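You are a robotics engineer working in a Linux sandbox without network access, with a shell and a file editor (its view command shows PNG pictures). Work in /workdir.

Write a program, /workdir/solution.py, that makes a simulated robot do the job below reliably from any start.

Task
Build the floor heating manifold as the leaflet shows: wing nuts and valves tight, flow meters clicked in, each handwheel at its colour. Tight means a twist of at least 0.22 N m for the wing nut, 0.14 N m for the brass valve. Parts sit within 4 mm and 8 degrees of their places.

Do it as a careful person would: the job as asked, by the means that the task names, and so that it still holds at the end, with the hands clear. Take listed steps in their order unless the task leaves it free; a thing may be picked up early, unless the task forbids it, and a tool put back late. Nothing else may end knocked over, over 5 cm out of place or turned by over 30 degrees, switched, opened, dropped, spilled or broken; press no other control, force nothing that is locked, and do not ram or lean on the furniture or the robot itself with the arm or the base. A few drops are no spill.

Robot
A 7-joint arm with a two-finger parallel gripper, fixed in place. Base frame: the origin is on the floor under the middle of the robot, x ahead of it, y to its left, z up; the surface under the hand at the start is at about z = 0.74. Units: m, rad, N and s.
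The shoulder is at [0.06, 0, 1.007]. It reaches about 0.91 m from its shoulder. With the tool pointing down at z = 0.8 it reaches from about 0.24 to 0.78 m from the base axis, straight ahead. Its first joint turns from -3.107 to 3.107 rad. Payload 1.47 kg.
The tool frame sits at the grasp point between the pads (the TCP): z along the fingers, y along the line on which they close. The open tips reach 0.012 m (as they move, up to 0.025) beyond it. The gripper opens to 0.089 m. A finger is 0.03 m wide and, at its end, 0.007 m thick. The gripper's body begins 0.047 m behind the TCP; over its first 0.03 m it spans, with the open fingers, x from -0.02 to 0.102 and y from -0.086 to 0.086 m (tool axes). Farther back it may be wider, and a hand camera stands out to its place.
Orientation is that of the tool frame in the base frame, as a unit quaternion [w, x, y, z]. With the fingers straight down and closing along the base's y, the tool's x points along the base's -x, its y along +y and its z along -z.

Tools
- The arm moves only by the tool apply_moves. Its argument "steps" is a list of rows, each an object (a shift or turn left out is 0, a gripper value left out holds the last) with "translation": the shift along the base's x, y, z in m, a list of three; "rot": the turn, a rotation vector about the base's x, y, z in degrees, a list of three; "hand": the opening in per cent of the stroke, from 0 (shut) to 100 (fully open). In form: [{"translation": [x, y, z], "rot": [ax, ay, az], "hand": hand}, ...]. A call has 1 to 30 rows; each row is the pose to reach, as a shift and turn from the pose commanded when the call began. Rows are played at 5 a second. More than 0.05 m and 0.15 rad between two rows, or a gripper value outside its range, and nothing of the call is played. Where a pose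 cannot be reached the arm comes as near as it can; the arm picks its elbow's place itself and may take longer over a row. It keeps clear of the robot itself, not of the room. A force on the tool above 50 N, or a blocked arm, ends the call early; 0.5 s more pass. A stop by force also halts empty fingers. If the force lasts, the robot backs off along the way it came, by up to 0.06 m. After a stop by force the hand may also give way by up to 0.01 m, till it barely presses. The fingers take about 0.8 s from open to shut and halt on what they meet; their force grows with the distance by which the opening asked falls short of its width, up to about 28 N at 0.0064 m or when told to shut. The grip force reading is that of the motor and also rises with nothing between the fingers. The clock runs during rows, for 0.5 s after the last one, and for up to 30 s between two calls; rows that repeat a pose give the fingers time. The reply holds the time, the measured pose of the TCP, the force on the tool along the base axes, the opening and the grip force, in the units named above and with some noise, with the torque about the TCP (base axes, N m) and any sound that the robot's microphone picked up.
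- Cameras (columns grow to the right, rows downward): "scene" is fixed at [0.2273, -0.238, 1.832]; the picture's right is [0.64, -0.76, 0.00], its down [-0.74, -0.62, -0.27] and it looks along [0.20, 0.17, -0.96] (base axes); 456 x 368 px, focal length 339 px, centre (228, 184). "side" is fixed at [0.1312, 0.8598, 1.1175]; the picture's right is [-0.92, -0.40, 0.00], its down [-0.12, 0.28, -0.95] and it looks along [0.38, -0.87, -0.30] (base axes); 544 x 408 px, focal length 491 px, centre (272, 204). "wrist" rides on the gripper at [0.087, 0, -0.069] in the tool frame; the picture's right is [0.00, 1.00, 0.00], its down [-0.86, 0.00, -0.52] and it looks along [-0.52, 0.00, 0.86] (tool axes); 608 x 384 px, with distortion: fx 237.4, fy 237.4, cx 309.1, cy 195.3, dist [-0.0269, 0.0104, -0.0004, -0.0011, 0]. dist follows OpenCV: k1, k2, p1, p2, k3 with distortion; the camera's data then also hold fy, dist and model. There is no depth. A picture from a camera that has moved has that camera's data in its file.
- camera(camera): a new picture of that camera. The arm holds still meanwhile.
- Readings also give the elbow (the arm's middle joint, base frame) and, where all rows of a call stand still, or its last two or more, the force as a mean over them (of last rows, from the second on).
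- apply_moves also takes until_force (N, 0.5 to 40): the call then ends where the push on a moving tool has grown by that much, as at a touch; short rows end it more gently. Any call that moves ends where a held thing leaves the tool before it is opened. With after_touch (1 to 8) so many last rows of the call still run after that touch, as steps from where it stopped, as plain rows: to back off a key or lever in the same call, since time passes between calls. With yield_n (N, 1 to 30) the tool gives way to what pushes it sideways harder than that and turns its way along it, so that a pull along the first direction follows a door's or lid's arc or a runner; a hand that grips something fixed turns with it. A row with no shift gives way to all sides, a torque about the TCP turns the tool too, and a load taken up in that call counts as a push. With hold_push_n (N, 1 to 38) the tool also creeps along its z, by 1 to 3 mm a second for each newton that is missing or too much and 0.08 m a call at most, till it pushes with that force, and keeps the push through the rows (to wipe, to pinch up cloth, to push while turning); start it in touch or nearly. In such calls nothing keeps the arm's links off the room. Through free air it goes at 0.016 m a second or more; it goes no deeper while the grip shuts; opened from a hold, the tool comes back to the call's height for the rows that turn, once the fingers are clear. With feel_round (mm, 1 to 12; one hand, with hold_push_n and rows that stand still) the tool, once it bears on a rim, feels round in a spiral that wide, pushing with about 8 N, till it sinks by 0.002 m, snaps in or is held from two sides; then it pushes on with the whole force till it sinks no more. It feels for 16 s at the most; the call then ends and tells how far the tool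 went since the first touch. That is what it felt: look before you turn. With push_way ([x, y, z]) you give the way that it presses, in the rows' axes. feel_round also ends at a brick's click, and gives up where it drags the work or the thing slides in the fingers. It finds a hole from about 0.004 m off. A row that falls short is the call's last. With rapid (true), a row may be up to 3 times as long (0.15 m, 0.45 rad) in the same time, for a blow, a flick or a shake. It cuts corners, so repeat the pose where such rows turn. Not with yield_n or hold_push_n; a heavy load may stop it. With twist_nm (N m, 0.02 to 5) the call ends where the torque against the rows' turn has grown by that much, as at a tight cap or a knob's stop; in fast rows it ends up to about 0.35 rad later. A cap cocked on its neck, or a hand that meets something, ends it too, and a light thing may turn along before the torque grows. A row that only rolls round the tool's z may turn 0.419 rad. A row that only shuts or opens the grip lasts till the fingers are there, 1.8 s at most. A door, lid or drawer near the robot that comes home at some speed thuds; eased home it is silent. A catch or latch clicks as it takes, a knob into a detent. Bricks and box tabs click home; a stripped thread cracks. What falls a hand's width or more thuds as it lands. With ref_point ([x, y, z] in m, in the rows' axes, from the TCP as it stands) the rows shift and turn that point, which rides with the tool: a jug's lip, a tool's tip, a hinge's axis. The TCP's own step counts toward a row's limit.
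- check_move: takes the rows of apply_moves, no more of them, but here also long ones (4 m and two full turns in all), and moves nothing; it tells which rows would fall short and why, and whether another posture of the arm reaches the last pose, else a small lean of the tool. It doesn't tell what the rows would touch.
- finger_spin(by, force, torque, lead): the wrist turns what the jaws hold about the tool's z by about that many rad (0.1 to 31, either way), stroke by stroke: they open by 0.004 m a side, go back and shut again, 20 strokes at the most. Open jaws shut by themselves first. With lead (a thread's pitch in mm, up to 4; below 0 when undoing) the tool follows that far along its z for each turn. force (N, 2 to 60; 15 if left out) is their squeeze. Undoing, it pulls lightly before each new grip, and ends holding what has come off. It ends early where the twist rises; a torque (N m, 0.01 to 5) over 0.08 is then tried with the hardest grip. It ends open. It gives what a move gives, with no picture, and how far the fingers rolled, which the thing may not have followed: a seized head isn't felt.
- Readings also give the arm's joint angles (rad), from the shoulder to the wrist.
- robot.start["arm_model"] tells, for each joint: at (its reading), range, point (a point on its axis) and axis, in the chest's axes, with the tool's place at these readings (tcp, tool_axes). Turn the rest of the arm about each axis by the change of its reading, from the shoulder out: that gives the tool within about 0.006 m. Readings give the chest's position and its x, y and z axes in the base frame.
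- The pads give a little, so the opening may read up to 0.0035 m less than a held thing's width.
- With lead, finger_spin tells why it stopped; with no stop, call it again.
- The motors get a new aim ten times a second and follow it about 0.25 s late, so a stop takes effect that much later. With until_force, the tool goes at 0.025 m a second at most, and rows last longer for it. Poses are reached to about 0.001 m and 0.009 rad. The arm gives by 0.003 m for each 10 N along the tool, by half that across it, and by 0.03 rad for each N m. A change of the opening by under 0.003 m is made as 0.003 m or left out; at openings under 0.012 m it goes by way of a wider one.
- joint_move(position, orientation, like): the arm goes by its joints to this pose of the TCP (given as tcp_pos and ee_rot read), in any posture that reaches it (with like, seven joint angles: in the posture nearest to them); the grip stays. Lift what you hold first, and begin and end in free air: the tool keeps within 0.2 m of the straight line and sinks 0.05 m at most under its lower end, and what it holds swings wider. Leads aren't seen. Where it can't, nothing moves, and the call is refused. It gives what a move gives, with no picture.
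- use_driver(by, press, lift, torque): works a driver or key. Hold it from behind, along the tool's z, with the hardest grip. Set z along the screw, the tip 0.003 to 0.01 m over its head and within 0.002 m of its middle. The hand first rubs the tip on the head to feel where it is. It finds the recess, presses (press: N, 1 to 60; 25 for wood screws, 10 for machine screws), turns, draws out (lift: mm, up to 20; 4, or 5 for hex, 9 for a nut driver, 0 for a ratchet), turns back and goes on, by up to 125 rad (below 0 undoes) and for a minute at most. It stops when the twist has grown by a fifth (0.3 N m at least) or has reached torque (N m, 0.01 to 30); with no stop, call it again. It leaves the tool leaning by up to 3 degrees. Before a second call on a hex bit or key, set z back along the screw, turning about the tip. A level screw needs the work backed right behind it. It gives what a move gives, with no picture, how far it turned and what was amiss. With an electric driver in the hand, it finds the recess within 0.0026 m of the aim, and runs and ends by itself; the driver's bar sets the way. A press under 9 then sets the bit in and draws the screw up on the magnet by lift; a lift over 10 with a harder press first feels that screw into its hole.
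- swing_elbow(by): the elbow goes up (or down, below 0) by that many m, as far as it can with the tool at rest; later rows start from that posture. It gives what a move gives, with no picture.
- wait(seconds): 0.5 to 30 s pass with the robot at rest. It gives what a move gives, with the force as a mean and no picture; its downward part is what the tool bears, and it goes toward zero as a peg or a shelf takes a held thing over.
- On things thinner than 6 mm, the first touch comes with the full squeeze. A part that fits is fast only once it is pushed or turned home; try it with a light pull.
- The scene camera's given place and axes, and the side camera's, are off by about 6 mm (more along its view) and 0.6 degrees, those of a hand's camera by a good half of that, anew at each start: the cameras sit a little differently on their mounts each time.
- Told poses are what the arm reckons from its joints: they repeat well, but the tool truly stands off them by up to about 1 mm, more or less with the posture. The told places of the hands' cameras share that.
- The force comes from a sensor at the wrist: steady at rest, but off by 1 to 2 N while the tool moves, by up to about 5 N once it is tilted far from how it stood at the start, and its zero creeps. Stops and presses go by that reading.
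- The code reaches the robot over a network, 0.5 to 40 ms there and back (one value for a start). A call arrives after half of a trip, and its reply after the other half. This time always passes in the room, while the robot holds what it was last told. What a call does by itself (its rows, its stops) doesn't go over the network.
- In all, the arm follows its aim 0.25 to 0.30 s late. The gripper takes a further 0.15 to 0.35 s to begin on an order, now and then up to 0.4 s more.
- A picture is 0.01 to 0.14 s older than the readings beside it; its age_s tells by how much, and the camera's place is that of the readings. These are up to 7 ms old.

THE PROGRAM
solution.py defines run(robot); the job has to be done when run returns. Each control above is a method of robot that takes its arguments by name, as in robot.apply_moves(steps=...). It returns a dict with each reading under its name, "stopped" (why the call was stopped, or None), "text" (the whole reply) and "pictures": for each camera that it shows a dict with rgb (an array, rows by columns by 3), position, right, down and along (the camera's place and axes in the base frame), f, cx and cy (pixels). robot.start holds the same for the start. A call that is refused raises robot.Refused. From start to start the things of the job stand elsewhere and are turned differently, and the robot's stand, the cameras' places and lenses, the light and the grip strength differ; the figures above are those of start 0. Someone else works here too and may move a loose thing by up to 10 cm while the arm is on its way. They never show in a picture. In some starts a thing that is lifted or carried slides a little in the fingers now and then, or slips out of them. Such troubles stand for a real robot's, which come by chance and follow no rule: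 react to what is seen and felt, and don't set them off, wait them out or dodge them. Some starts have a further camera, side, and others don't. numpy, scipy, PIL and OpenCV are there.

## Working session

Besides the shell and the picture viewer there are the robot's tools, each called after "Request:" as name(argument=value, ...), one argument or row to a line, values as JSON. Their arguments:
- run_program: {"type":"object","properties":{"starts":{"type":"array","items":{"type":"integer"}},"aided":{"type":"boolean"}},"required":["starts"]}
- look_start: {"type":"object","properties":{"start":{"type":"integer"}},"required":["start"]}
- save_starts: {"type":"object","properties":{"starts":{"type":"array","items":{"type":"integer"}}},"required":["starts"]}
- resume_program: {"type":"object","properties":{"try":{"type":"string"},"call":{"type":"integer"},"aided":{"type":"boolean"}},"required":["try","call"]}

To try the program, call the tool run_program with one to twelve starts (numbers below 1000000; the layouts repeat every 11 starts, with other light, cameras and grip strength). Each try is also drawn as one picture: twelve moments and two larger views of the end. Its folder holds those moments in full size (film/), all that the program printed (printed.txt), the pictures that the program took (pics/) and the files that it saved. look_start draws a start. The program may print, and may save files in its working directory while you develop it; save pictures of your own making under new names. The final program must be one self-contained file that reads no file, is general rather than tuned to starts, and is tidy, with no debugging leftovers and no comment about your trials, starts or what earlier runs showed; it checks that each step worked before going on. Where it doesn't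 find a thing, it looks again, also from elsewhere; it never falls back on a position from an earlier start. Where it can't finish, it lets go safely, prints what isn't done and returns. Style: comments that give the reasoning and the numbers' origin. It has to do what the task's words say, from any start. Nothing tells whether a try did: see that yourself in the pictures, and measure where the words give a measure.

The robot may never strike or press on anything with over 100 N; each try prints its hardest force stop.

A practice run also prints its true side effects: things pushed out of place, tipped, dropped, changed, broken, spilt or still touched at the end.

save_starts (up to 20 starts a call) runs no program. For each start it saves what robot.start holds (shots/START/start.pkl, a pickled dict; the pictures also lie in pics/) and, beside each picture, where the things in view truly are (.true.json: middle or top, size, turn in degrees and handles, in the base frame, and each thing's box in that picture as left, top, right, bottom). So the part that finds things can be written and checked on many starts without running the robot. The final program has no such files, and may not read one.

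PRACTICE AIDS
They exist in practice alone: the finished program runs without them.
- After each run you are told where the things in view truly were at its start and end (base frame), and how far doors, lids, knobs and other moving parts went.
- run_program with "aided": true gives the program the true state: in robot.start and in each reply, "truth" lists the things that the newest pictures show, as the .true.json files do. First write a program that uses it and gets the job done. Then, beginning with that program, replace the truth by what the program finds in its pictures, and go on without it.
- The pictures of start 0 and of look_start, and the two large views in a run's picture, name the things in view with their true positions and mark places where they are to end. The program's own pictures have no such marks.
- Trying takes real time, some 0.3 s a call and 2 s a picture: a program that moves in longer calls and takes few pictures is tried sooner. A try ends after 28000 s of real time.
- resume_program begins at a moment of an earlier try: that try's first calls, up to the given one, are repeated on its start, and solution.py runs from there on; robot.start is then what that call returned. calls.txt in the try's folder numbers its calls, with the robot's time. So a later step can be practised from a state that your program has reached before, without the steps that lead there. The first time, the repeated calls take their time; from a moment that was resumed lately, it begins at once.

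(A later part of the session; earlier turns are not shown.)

Request:
run_program(
  starts=[151,144,158,159,160,161],
  aided=true,
)

```text
start 151: the program ran to its end; ended at 1859 s after 899 calls; force stops 0; side effects: hm meter3 on the floor; picture: runs/030_start151/film.png
truly, at the start (base frame, m): blue return bar middle [0.167, 0.536, 0.762], turned 56.0 degrees; red supply bar middle [0.125, 0.723, 0.762], turned 54.0 degrees; clamp strap middle [0.182, 0.328, 0.747], turned -110.0 degrees; clamp strap middle [0.302, 0.2, 0.747], turned -121.0 degrees; yellow handwheel middle [0.607, 0.09, 0.751], turned 66.0 degrees; green handwheel middle [0.445, 0.169, 0.751], turned -51.0 degrees; orange handwheel middle [0.611, -0.011, 0.751], turned -11.0 degrees; purple handwheel middle [0.51, 0.083, 0.751], turned 18.0 degrees; wing nut middle [0.402, 0.134, 0.748], turned 109.0 degrees; wing nut middle [0.44, 0.041, 0.748], turned -90.0 degrees; brass valve middle [0.492, 0.223, 0.751], turned 144.0 degrees; flow meter middle [0.61, 0.312, 0.758], turned 35.0 degrees; brass valve middle [0.543, 0.165, 0.751], turned 23.0 degrees; flow meter middle [0.61, 0.252, 0.777], turned -45.0 degrees; brass valve middle [0.606, 0.172, 0.768], turned -45.0 degrees; flow meter middle [0.693, 0.286, 0.752], turned -96.0 degrees
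truly, at the end (base frame, m): blue return bar middle [0.298, 0.364, 0.794], turned -45.0 degrees; red supply bar middle [0.371, 0.438, 0.794], turned -45.0 degrees; clamp strap middle [0.432, 0.311, 0.807], turned -44.0 degrees; clamp strap middle [0.254, 0.487, 0.807], turned -44.0 degrees; yellow handwheel middle [0.607, 0.09, 0.751], turned 66.0 degrees; green handwheel middle [0.445, 0.169, 0.751], turned -51.0 degrees; orange handwheel middle [0.611, -0.011, 0.751], turned -11.0 degrees; purple handwheel middle [0.51, 0.083, 0.751], turned 18.0 degrees; wing nut middle [0.255, 0.488, 0.825], turned -41.0 degrees; wing nut middle [0.431, 0.311, 0.825], turned -66.0 degrees; brass valve middle [0.492, 0.223, 0.751], turned 144.0 degrees; flow meter middle [0.327, 0.489, 0.839], turned 124.0 degrees; brass valve middle [0.543, 0.165, 0.751], turned 23.0 degrees; flow meter middle [0.398, 0.418, 0.839], turned -145.0 degrees; brass valve middle [0.606, 0.172, 0.768], turned -45.0 degrees; flow meter middle [0.852, 0.267, 0.012], turned 19.0 degrees
Giving up: a meter could not be built in.
Not built in: 1 x yellow wheel, 1 x green wheel, 1 x orange wheel, 1 x purple wheel, 1 x meter, 4 x valve.
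end t=1859 calls 899 cpu 591

start 144: the program ran to its end; ended at 1890 s after 1138 calls; force stops 1, the hardest at 50 N; side effects: none; picture: runs/030_start144/film.png
truly, at the start (base frame, m): blue return bar middle [0.17, 0.593, 0.762], turned 51.0 degrees; red supply bar middle [0.031, 0.766, 0.762], turned -143.0 degrees; clamp strap middle [0.125, 0.365, 0.747], turned 82.0 degrees; clamp strap middle [0.287, 0.224, 0.747], turned 27.0 degrees; yellow handwheel middle [0.447, 0.09, 0.751], turned 125.0 degrees; green handwheel middle [0.374, 0.234, 0.751], turned -154.0 degrees; orange handwheel middle [0.556, 0.116, 0.751], turned 76.0 degrees; purple handwheel middle [0.409, 0.147, 0.751], turned -20.0 degrees; wing nut middle [0.357, 0.098, 0.748], turned -109.0 degrees; wing nut middle [0.398, 0.056, 0.748], turned 141.0 degrees; brass valve middle [0.42, 0.275, 0.751], turned 103.0 degrees; flow meter middle [0.499, 0.472, 0.752], turned 4.0 degrees; brass valve middle [0.532, 0.245, 0.768], turned -45.0 degrees; flow meter middle [0.663, 0.317, 0.752], turned -12.0 degrees; brass valve middle [0.571, 0.207, 0.768], turned -45.0 degrees; flow meter middle [0.613, 0.25, 0.777], turned -45.0 degrees
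truly, at the end (base frame, m): blue return bar middle [0.261, 0.402, 0.794], turned -45.0 degrees; red supply bar middle [0.334, 0.475, 0.794], turned -45.0 degrees; clamp strap middle [0.396, 0.347, 0.807], turned 135.0 degrees; clamp strap middle [0.22, 0.524, 0.807], turned -45.0 degrees; yellow handwheel middle [0.43, 0.104, 0.751], turned 124.0 degrees; green handwheel middle [0.374, 0.234, 0.751], turned -154.0 degrees; orange handwheel middle [0.556, 0.116, 0.751], turned 76.0 degrees; purple handwheel middle [0.409, 0.147, 0.751], turned -20.0 degrees; wing nut middle [0.396, 0.346, 0.825], turned -45.0 degrees; wing nut middle [0.219, 0.523, 0.825], turned -4.0 degrees; brass valve middle [0.323, 0.347, 0.829], turned -123.0 degrees; flow meter middle [0.29, 0.526, 0.839], turned 104.0 degrees; brass valve middle [0.217, 0.453, 0.829], turned -4.0 degrees; flow meter middle [0.325, 0.491, 0.839], turned 119.0 degrees; brass valve middle [0.288, 0.382, 0.829], turned -115.0 degrees; flow meter middle [0.361, 0.455, 0.839], turned -116.0 degrees
Giving up: end of test.
Not built in: 1 x yellow wheel, 1 x green wheel, 1 x orange wheel, 1 x purple wheel.
end t=1890 calls 1135 cpu 198

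start 158: the program ran to its end; ended at 1457 s after 688 calls; force stops 0; side effects: none; picture: runs/030_start158/film.png
truly, at the start (base frame, m): blue return bar middle [0.261, 0.505, 0.762], turned 38.0 degrees; red supply bar middle [0.185, 0.618, 0.762], turned -125.0 degrees; clamp strap middle [0.186, 0.295, 0.747], turned 53.0 degrees; clamp strap middle [0.321, 0.159, 0.747], turned -118.0 degrees; yellow handwheel middle [0.55, 0.024, 0.751], turned -50.0 degrees; green handwheel middle [0.493, 0.14, 0.751], turned 89.0 degrees; orange handwheel middle [0.58, -0.072, 0.751], turned 15.0 degrees; purple handwheel middle [0.532, 0.078, 0.751], turned -47.0 degrees; wing nut middle [0.485, 0.036, 0.748], turned 59.0 degrees; wing nut middle [0.529, -0.035, 0.748], turned 76.0 degrees; brass valve middle [0.573, 0.154, 0.751], turned 47.0 degrees; flow meter middle [0.619, 0.361, 0.752], turned 153.0 degrees; brass valve middle [0.636, 0.09, 0.751], turned -154.0 degrees; flow meter middle [0.681, 0.182, 0.777], turned -45.0 degrees; brass valve middle [0.664, 0.048, 0.751], turned 2.0 degrees; flow meter middle [0.719, 0.144, 0.777], turned -45.0 degrees
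truly, at the end (base frame, m): blue return bar middle [0.369, 0.293, 0.794], turned -45.0 degrees; red supply bar middle [0.441, 0.368, 0.794], turned -45.0 degrees; clamp strap middle [0.503, 0.24, 0.807], turned -45.0 degrees; clamp strap middle [0.326, 0.417, 0.807], turned -45.0 degrees; yellow handwheel middle [0.55, 0.024, 0.751], turned -50.0 degrees; green handwheel middle [0.493, 0.14, 0.751], turned 89.0 degrees; orange handwheel middle [0.58, -0.072, 0.751], turned 15.0 degrees; purple handwheel middle [0.532, 0.078, 0.751], turned -47.0 degrees; wing nut middle [0.502, 0.24, 0.825], turned -71.0 degrees; wing nut middle [0.325, 0.417, 0.825], turned 149.0 degrees; brass valve middle [0.573, 0.154, 0.751], turned 47.0 degrees; flow meter middle [0.433, 0.383, 0.839], turned 71.0 degrees; brass valve middle [0.636, 0.092, 0.751], turned -153.0 degrees; flow meter middle [0.641, 0.063, 0.752], turned 113.0 degrees; brass valve middle [0.666, 0.043, 0.751], turned 2.0 degrees; flow meter middle [0.397, 0.418, 0.839], turned -12.0 degrees
Giving up: a meter could not be built in.
Not built in: 1 x yellow wheel, 1 x green wheel, 1 x orange wheel, 1 x purple wheel, 1 x meter, 4 x valve.
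end t=1457 calls 687 cpu 468

start 159: the program ran to its end; ended at 2946 s after 1501 calls; force stops 0; side effects: hm valve1 on the floor; hm valve3 on the floor; picture: runs/030_start159/film.png
truly, at the start (base frame, m): blue return bar middle [0.285, 0.652, 0.762], turned 44.0 degrees; red supply bar middle [0.275, 0.801, 0.762], turned -126.0 degrees; clamp strap middle [0.221, 0.485, 0.747], turned -42.0 degrees; clamp strap middle [0.436, 0.224, 0.747], turned 39.0 degrees; yellow handwheel middle [0.586, 0.118, 0.751], turned -39.0 degrees; green handwheel middle [0.572, 0.191, 0.751], turned 149.0 degrees; orange handwheel middle [0.66, -0.01, 0.751], turned 15.0 degrees; purple handwheel middle [0.627, 0.16, 0.751], turned -150.0 degrees; wing nut middle [0.538, 0.138, 0.748], turned 34.0 degrees; wing nut middle [0.536, 0.049, 0.748], turned 88.0 degrees; brass valve middle [0.606, 0.237, 0.751], turned 44.0 degrees; flow meter middle [0.667, 0.364, 0.752], turned -175.0 degrees; brass valve middle [0.674, 0.245, 0.768], turned -45.0 degrees; flow meter middle [0.716, 0.288, 0.777], turned -45.0 degrees; brass valve middle [0.698, 0.137, 0.751], turned 51.0 degrees; flow meter middle [0.754, 0.25, 0.777], turned -45.0 degrees
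truly, at the end (base frame, m): blue return bar middle [0.404, 0.399, 0.794], turned -45.0 degrees; red supply bar middle [0.476, 0.474, 0.794], turned -45.0 degrees; clamp strap middle [0.538, 0.347, 0.807], turned -45.0 degrees; clamp strap middle [0.36, 0.523, 0.807], turned 135.0 degrees; yellow handwheel middle [0.586, 0.118, 0.751], turned -39.0 degrees; green handwheel middle [0.572, 0.191, 0.751], turned 149.0 degrees; orange handwheel middle [0.668, -0.031, 0.751], turned -9.0 degrees; purple handwheel middle [0.627, 0.16, 0.751], turned -150.0 degrees; wing nut middle [0.537, 0.346, 0.825], turned -160.0 degrees; wing nut middle [0.361, 0.523, 0.825], turned 143.0 degrees; brass valve middle [0.583, -0.524, 0.011], turned -43.0 degrees; flow meter middle [0.539, 0.419, 0.839], turned -67.0 degrees; brass valve middle [0.36, 0.45, 0.829], turned 116.0 degrees; flow meter middle [0.468, 0.489, 0.839], turned -35.0 degrees; brass valve middle [0.783, 0.763, 0.011], turned 156.0 degrees; flow meter middle [0.433, 0.525, 0.839], turned 101.0 degrees
Giving up: a valve could not be built in.
Not built in: 1 x yellow wheel, 1 x green wheel, 1 x orange wheel, 1 x purple wheel, 2 x valve.
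end t=2946 calls 1499 cpu 871

start 160: the program ran to its end; ended at 1604 s after 777 calls; force stops 0; side effects: none; picture: runs/030_start160/film.png
truly, at the start (base frame, m): blue return bar middle [0.229, 0.619, 0.762], turned 44.0 degrees; red supply bar middle [0.083, 0.652, 0.762], turned 44.0 degrees; clamp strap middle [0.163, 0.371, 0.747], turned -157.0 degrees; clamp strap middle [0.338, 0.21, 0.747], turned -143.0 degrees; yellow handwheel middle [0.516, -0.012, 0.751], turned 92.0 degrees; green handwheel middle [0.438, 0.141, 0.751], turned -75.0 degrees; orange handwheel middle [0.558, 0.068, 0.751], turned -142.0 degrees; purple handwheel middle [0.532, 0.156, 0.751], turned -59.0 degrees; wing nut middle [0.333, 0.108, 0.748], turned -170.0 degrees; wing nut middle [0.464, 0.065, 0.748], turned 91.0 degrees; brass valve middle [0.497, 0.194, 0.751], turned 135.0 degrees; flow meter middle [0.555, 0.417, 0.752], turned -113.0 degrees; brass valve middle [0.603, 0.175, 0.768], turned -45.0 degrees; flow meter middle [0.646, 0.217, 0.777], turned -45.0 degrees; brass valve middle [0.602, 0.106, 0.751], turned 171.0 degrees; flow meter middle [0.646, 0.301, 0.752], turned -124.0 degrees
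truly, at the end (base frame, m): blue return bar middle [0.332, 0.331, 0.794], turned -45.0 degrees; red supply bar middle [0.405, 0.404, 0.794], turned -45.0 degrees; clamp strap middle [0.29, 0.454, 0.807], turned 135.0 degrees; clamp strap middle [0.467, 0.276, 0.807], turned 135.0 degrees; yellow handwheel middle [0.516, -0.012, 0.751], turned 92.0 degrees; green handwheel middle [0.438, 0.141, 0.751], turned -75.0 degrees; orange handwheel middle [0.503, 0.018, 0.751], turned -168.0 degrees; purple handwheel middle [0.532, 0.156, 0.751], turned -59.0 degrees; wing nut middle [0.467, 0.276, 0.825], turned -61.0 degrees; wing nut middle [0.29, 0.453, 0.825], turned -45.0 degrees; brass valve middle [0.497, 0.194, 0.751], turned 135.0 degrees; flow meter middle [0.611, 0.09, 0.752], turned 150.0 degrees; brass valve middle [0.603, 0.175, 0.768], turned -45.0 degrees; flow meter middle [0.362, 0.455, 0.839], turned -44.0 degrees; brass valve middle [0.595, 0.113, 0.751], turned -174.0 degrees; flow meter middle [0.397, 0.42, 0.839], turned -7.0 degrees
Giving up: a meter could not be built in.
Not built in: 1 x yellow wheel, 1 x green wheel, 1 x orange wheel, 1 x purple wheel, 1 x meter, 4 x valve.
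end t=1604 calls 775 cpu 530

start 161: the program ran to its end; ended at 2554 s after 1407 calls; force stops 1, the hardest at 50 N; side effects: hm valve2 on the floor; picture: runs/030_start161/film.png
truly, at the start (base frame, m): blue return bar middle [0.135, 0.572, 0.762], turned 45.0 degrees; red supply bar middle [0.056, 0.636, 0.762], turned -133.0 degrees; clamp strap middle [0.114, 0.342, 0.747], turned -144.0 degrees; clamp strap middle [0.328, 0.218, 0.747], turned -129.0 degrees; yellow handwheel middle [0.511, 0.065, 0.751], turned -164.0 degrees; green handwheel middle [0.441, 0.219, 0.751], turned -6.0 degrees; orange handwheel middle [0.564, -0.038, 0.751], turned -5.0 degrees; purple handwheel middle [0.425, 0.145, 0.751], turned 88.0 degrees; wing nut middle [0.413, 0.061, 0.748], turned -145.0 degrees; wing nut middle [0.517, 0.001, 0.748], turned -130.0 degrees; brass valve middle [0.474, 0.265, 0.752], turned -45.0 degrees; flow meter middle [0.614, 0.36, 0.752], turned -122.0 degrees; brass valve middle [0.568, 0.21, 0.768], turned -45.0 degrees; flow meter middle [0.7, 0.356, 0.752], turned -127.0 degrees; brass valve middle [0.606, 0.172, 0.768], turned -45.0 degrees; flow meter middle [0.693, 0.272, 0.752], turned -63.0 degrees
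truly, at the end (base frame, m): blue return bar middle [0.296, 0.365, 0.794], turned -45.0 degrees; red supply bar middle [0.369, 0.44, 0.794], turned -45.0 degrees; clamp strap middle [0.253, 0.488, 0.807], turned 135.0 degrees; clamp strap middle [0.431, 0.312, 0.807], turned -45.0 degrees; yellow handwheel middle [0.511, 0.065, 0.751], turned -164.0 degrees; green handwheel middle [0.441, 0.219, 0.751], turned -6.0 degrees; orange handwheel middle [0.452, 0.072, 0.751], turned -4.0 degrees; purple handwheel middle [0.425, 0.145, 0.751], turned 88.0 degrees; wing nut middle [0.255, 0.488, 0.825], turned 167.0 degrees; wing nut middle [0.431, 0.311, 0.825], turned 178.0 degrees; brass valve middle [0.323, 0.345, 0.829], turned -5.0 degrees; flow meter middle [0.325, 0.491, 0.839], turned -114.0 degrees; brass valve middle [0.328, 0.789, 0.011], turned -153.0 degrees; flow meter middle [0.431, 0.385, 0.839], turned 80.0 degrees; brass valve middle [0.252, 0.416, 0.829], turned 135.0 degrees; flow meter middle [0.36, 0.456, 0.839], turned -26.0 degrees
Giving up: a valve could not be built in.
Not built in: 1 x yellow wheel, 1 x green wheel, 1 x orange wheel, 1 x purple wheel, 1 x valve.
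end t=2554 calls 1403 cpu 584
```

```bash
cd /workdir && python3 dr.py 030 190 | cut -c1-190
```

```text
030_start144 
  DROP meter swing 319,94,169 =>p43(287,97,44 y0 t0) c(289,99,44 t0 0.58) build 
  DROP meter swing 133,108,169 =>p48(176,133,11 y-121 t99) c(178,134,12 t99 0.91) stand 
  DROP meter rise 175,136,98 =>p54(114,201,11 y-108 t90) c(114,203,12 t99 0.62) stand 
  DROP meter rise 116,203,100 =>p60(76,136,11 y91 t90) c(77,138,12 t99 0.78) stand c(527,-134,28 t0 0.74) build DONE c(365,168,12 t99 0.84) lay c(507,-111,12 t99 0.92) stand c(526,-132,28 t0
  DROP valve swing 207,42,202 =>p105(193,58,10 y161 t90) c(294,25,28 t0 0.69) build 
  DROP valve swing 268,30,200 =>p110(229,29,34 y17 t0) c(231,30,35 t0 0.79) build 
  DROP valve swing 216,31,200 =>p115(193,58,10 y161 t90) c(442,-7,11 t90 0.72) stand 
  DROP valve swing 475,-78,114 =>p121(265,34,26 y-29 t90) c(369,-152,11 t90 0.83) stand 
  DROP valve swing 460,-145,119 =>p127(265,34,26 y-29 t90) c(266,35,27 t90 0.81) stand c(526,-134,19 t0 0.79) build DONE c(299,-10,15 t65 0.69) stand c(526,-134,19 t0 0.81) build DONE c(195,
  DROP valve seat 74,-59,136 < as it should be> =>p174(75,-59,107 y-78 t2) c(528,-139,19 t0 0.74) build DONE
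030_start151 
  DROP meter rise 293,85,117 =>p43(292,86,36 y-7 t0) c(293,85,37 t0 0.65) build 
  DROP meter rise 292,85,145 =>p48(277,48,27 y-26 t99) c(249,125,17 t69 0.93) stand <opped on its way> c(493,53,12 t99 0.92) stand 
  DROP meter rise 491,55,136 =>p60(327,167,11 y-51 t99) c(328,165,12 t99 0.92) stand 
  DROP meter swing 513,-22,117 =>p66(277,48,27 y-26 t99) T0.20 T0.13 T0.12 T0.10 T0.12 T0.13 T0.18 T0.24 c(254,117,18 t67 0.85) stand c(577,-135,28 t0 0.74) build DONE c(599,-29,12 t99 0.86)
030_start158 
  DROP meter rise 293,85,152 =>p50(294,83,36 y-9 t0) c(293,84,37 t0 0.68) build 
  DROP meter swing 220,96,172 =>p55(159,182,11 y112 t90) c(393,153,12 t99 0.97) stand 
  DROP meter swing 480,-36,137 =>p61(159,182,11 y112 t90) c(159,181,12 t99 0.78) stand 
  DROP meter swing 372,-1,135 =>p67(348,-28,11 y157 t97) c(113,186,12 t99 0.98) stand c(499,-133,28 t0 0.74) build DONE c(552,33,12 t99 1.00) lay c(-298,-23,12 t99 0.99) stand c(500,-133,28 
030_start159 
  DROP meter rise 288,75,119 =>p43(288,72,44 y-8 t0) c(289,72,44 t0 0.65) build 
  DROP meter swing 206,90,172 =>p48(204,104,11 y-130 t99) c(347,84,37 t0 0.74) stand 
  DROP meter swing -123,15,177 =>p54(114,143,11 y48 t90) c(-423,58,12 t99 0.84) stand 
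  DROP meter swing -365,8,137 =>p60(-310,-186,11 y-19 t90) c(-309,-186,12 t99 0.78) stand c(574,-134,28 t0 0.73) build DONE c(116,142,12 t99 0.84) lay c(-300,-153,12 t99 0.77) stand c(575,-1
  DROP valve rise 375,-159,102 =>p117(362,-96,11 y-125 t90) c(251,-29,11 t90 0.68) stand 
  DROP valve rise 255,-29,78 =>p123(296,25,24 y86 t89) c(301,25,27 t90 0.67) stand 
  DROP valve swing 512,-112,138 =>p129(362,-96,11 y-125 t90) T0.26 T0.39 T0.40 T0.21 T0.08 T0.18 c(361,-96,11 t90 0.81) stand 
  DROP valve rise 358,-94,102 =>p168(418,-140,11 y-21 t90) T0.27 T0.29 T0.19 T0.37 c(419,-140,11 t90 0.73) stand 
  DROP valve swing 398,-148,125 =>p202(-73,-51,88 y160 t0) T0.30 T0.20 T0.36 T0.09 T0.10 c(458,10,11 t90 0.74) lay c(-266,-145,11 t90 0.82) stand c(399,-185,19 t0 0.76) build <opped on its w
030_start160 
  DROP meter rise 293,85,141 =>p50(260,92,27 y47 t99) c(87,162,12 t99 0.83) stand 
  DROP meter swing 416,-60,129 =>p56(361,-33,11 y-167 t97) c(233,145,12 t99 0.83) stand 
  DROP meter swing 301,89,128 =>p62(317,69,27 y79 t99) c(259,93,28 t99 0.70) stand c(474,-133,28 t0 0.73) build DONE c(316,71,28 t99 0.71) stand 
  DROP meter swing 454,-101,133 =>p75(358,-31,11 y-165 t99) c(312,-120,12 t99 0.71) stand c(475,-135,28 t0 0.73) build DONE c(447,193,12 t99 0.95) lay c(457,-111,12 t99 0.91) stand c(475,-13
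030_start161 
  DROP meter rise 575,-136,102 =>p47(339,157,11 y-18 t99) c(283,222,12 t99 0.99) stand 
  DROP meter rise 284,218,131 =>p53(339,157,11 y-18 t99) c(219,164,12 t99 0.98) stand c(574,-161,28 t0 0.72) build 
  DROP meter swing 483,-59,170 =>p62(531,-96,11 y-130 t90) c(529,-95,12 t99 0.72) stand 
  DROP meter rise 531,-97,115 =>p68(535,-137,11 y51 t90) c(533,-136,12 t99 0.71) stand c(424,-86,28 t0 0.73) build DONE c(337,156,12 t99 0.83) lay c(402,-66,12 t99 0.93) stand c(573,-160,28 
  DROP valve rise 293,25,152 =>p121(315,14,26 y14 t90) c(314,13,27 t90 0.77) stand 
  DROP valve rise 315,9,148 =>p127(188,-1,11 y0 t90) c(314,195,11 t90 0.72) lay c(486,-46,11 t90 0.82) stand c(498,-60,19 t0 0.79) build 
  DROP valve rise 498,-61,86 =>p140(484,-151,11 y-32 t90) c(483,-153,11 t90 0.78) stand 
  DROP valve rise 482,-156,83 =>p146(517,-91,11 y-39 t90) c(516,-92,11 t90 0.74) stand 
  DROP valve swing 517,-89,138 =>p152(188,-1,11 y0 t90) T0.27 T0.36 T0.24 T0.40 T0.13 T0.13 c(443,23,11 t90 0.80) lay c(487,-149,11 t90 0.80) stand c(473,-135,19 t0 0.79) build DONE c(187,-2
```

```bash
cd /workdir && ls && cat mk.sh && wc -l src/*.py && ./mk.sh z_debug.py && wc -l solution.py
```

```text
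base.py
cal.pkl
cal0.py
cal1.py
dbg.py
dr.py
ed.py
geo.py
lg.py
ls.py
mk.sh
mont.py
pics
plan.py
rect.py
rs.py
runs
rv.py
rv2.py
shots
sol_plain.py
solution.py
src
src_bak_024
src_bak_028
start0
t0.py
t1.py
t10.py
t11.py
t12.out
t12.py
t13.py
t14.py
t15.py
t16.py
t2.py
t3.py
t4.py
t5.py
t6.py
t7.py
t8.py
t9.py
t_collect.py
v
x1.py
x10.py
x11.py
x12.py
x13.py
x14.py
x15.py
x16.py
x17.py
x18.py
x19.py
x2.py
x20.py
x21.py
x22.py
x23.py
x24.py
x25.py
x26.py
x27.py
x3.py
x4.py
x5.py
x6.py
x7.py
x8.py
x9.py
z_debug.py
z_drop.py
z_flip.py
z_q1.py
z_q2.py
z_stage.py
#!/bin/bash
cd /workdir; cat src/[a-z]_*.py > sol_plain.py; cat src/[a-z]_*.py "$@" > solution.py
  131 src/a_core.py
  150 src/b_view.py
  184 src/c_shapes.py
  164 src/d_match.py
  214 src/e_find.py
   95 src/f_arm.py
  295 src/g_bench.py
  244 src/h_plan.py
  336 src/i_job.py
 1813 total
1896 solution.py
```

```bash
cd /workdir && python3 ls.py 030_start158 | tail -40 | cut -c1-220; echo ------; python3 ls.py 030_start160 | tail -30 | cut -c1-220
```

```text
030_start158 b2/1 b2/1 <#67 strap: the hand was stopped on its way> s3/1 s2/1 n2/2 n2/1 m1/1 <#367 meter: injected> <387> <409> <432> m6/1 m3/1 <#534 meter: none is in reach> <542> <550> <558> <566> <574> <582> <590> <59
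------
030_start160 b2/1 b2/1 <#74 strap: it is not in the fingers as it should be> s3/5 s3/1 n2/1 n2/1 <#363 meter: injected> <386> <410> m5/2 <#496 meter: injected> m3/1 m3/1 <#622 meter: none is in reach> <630> <638> <646> <
```

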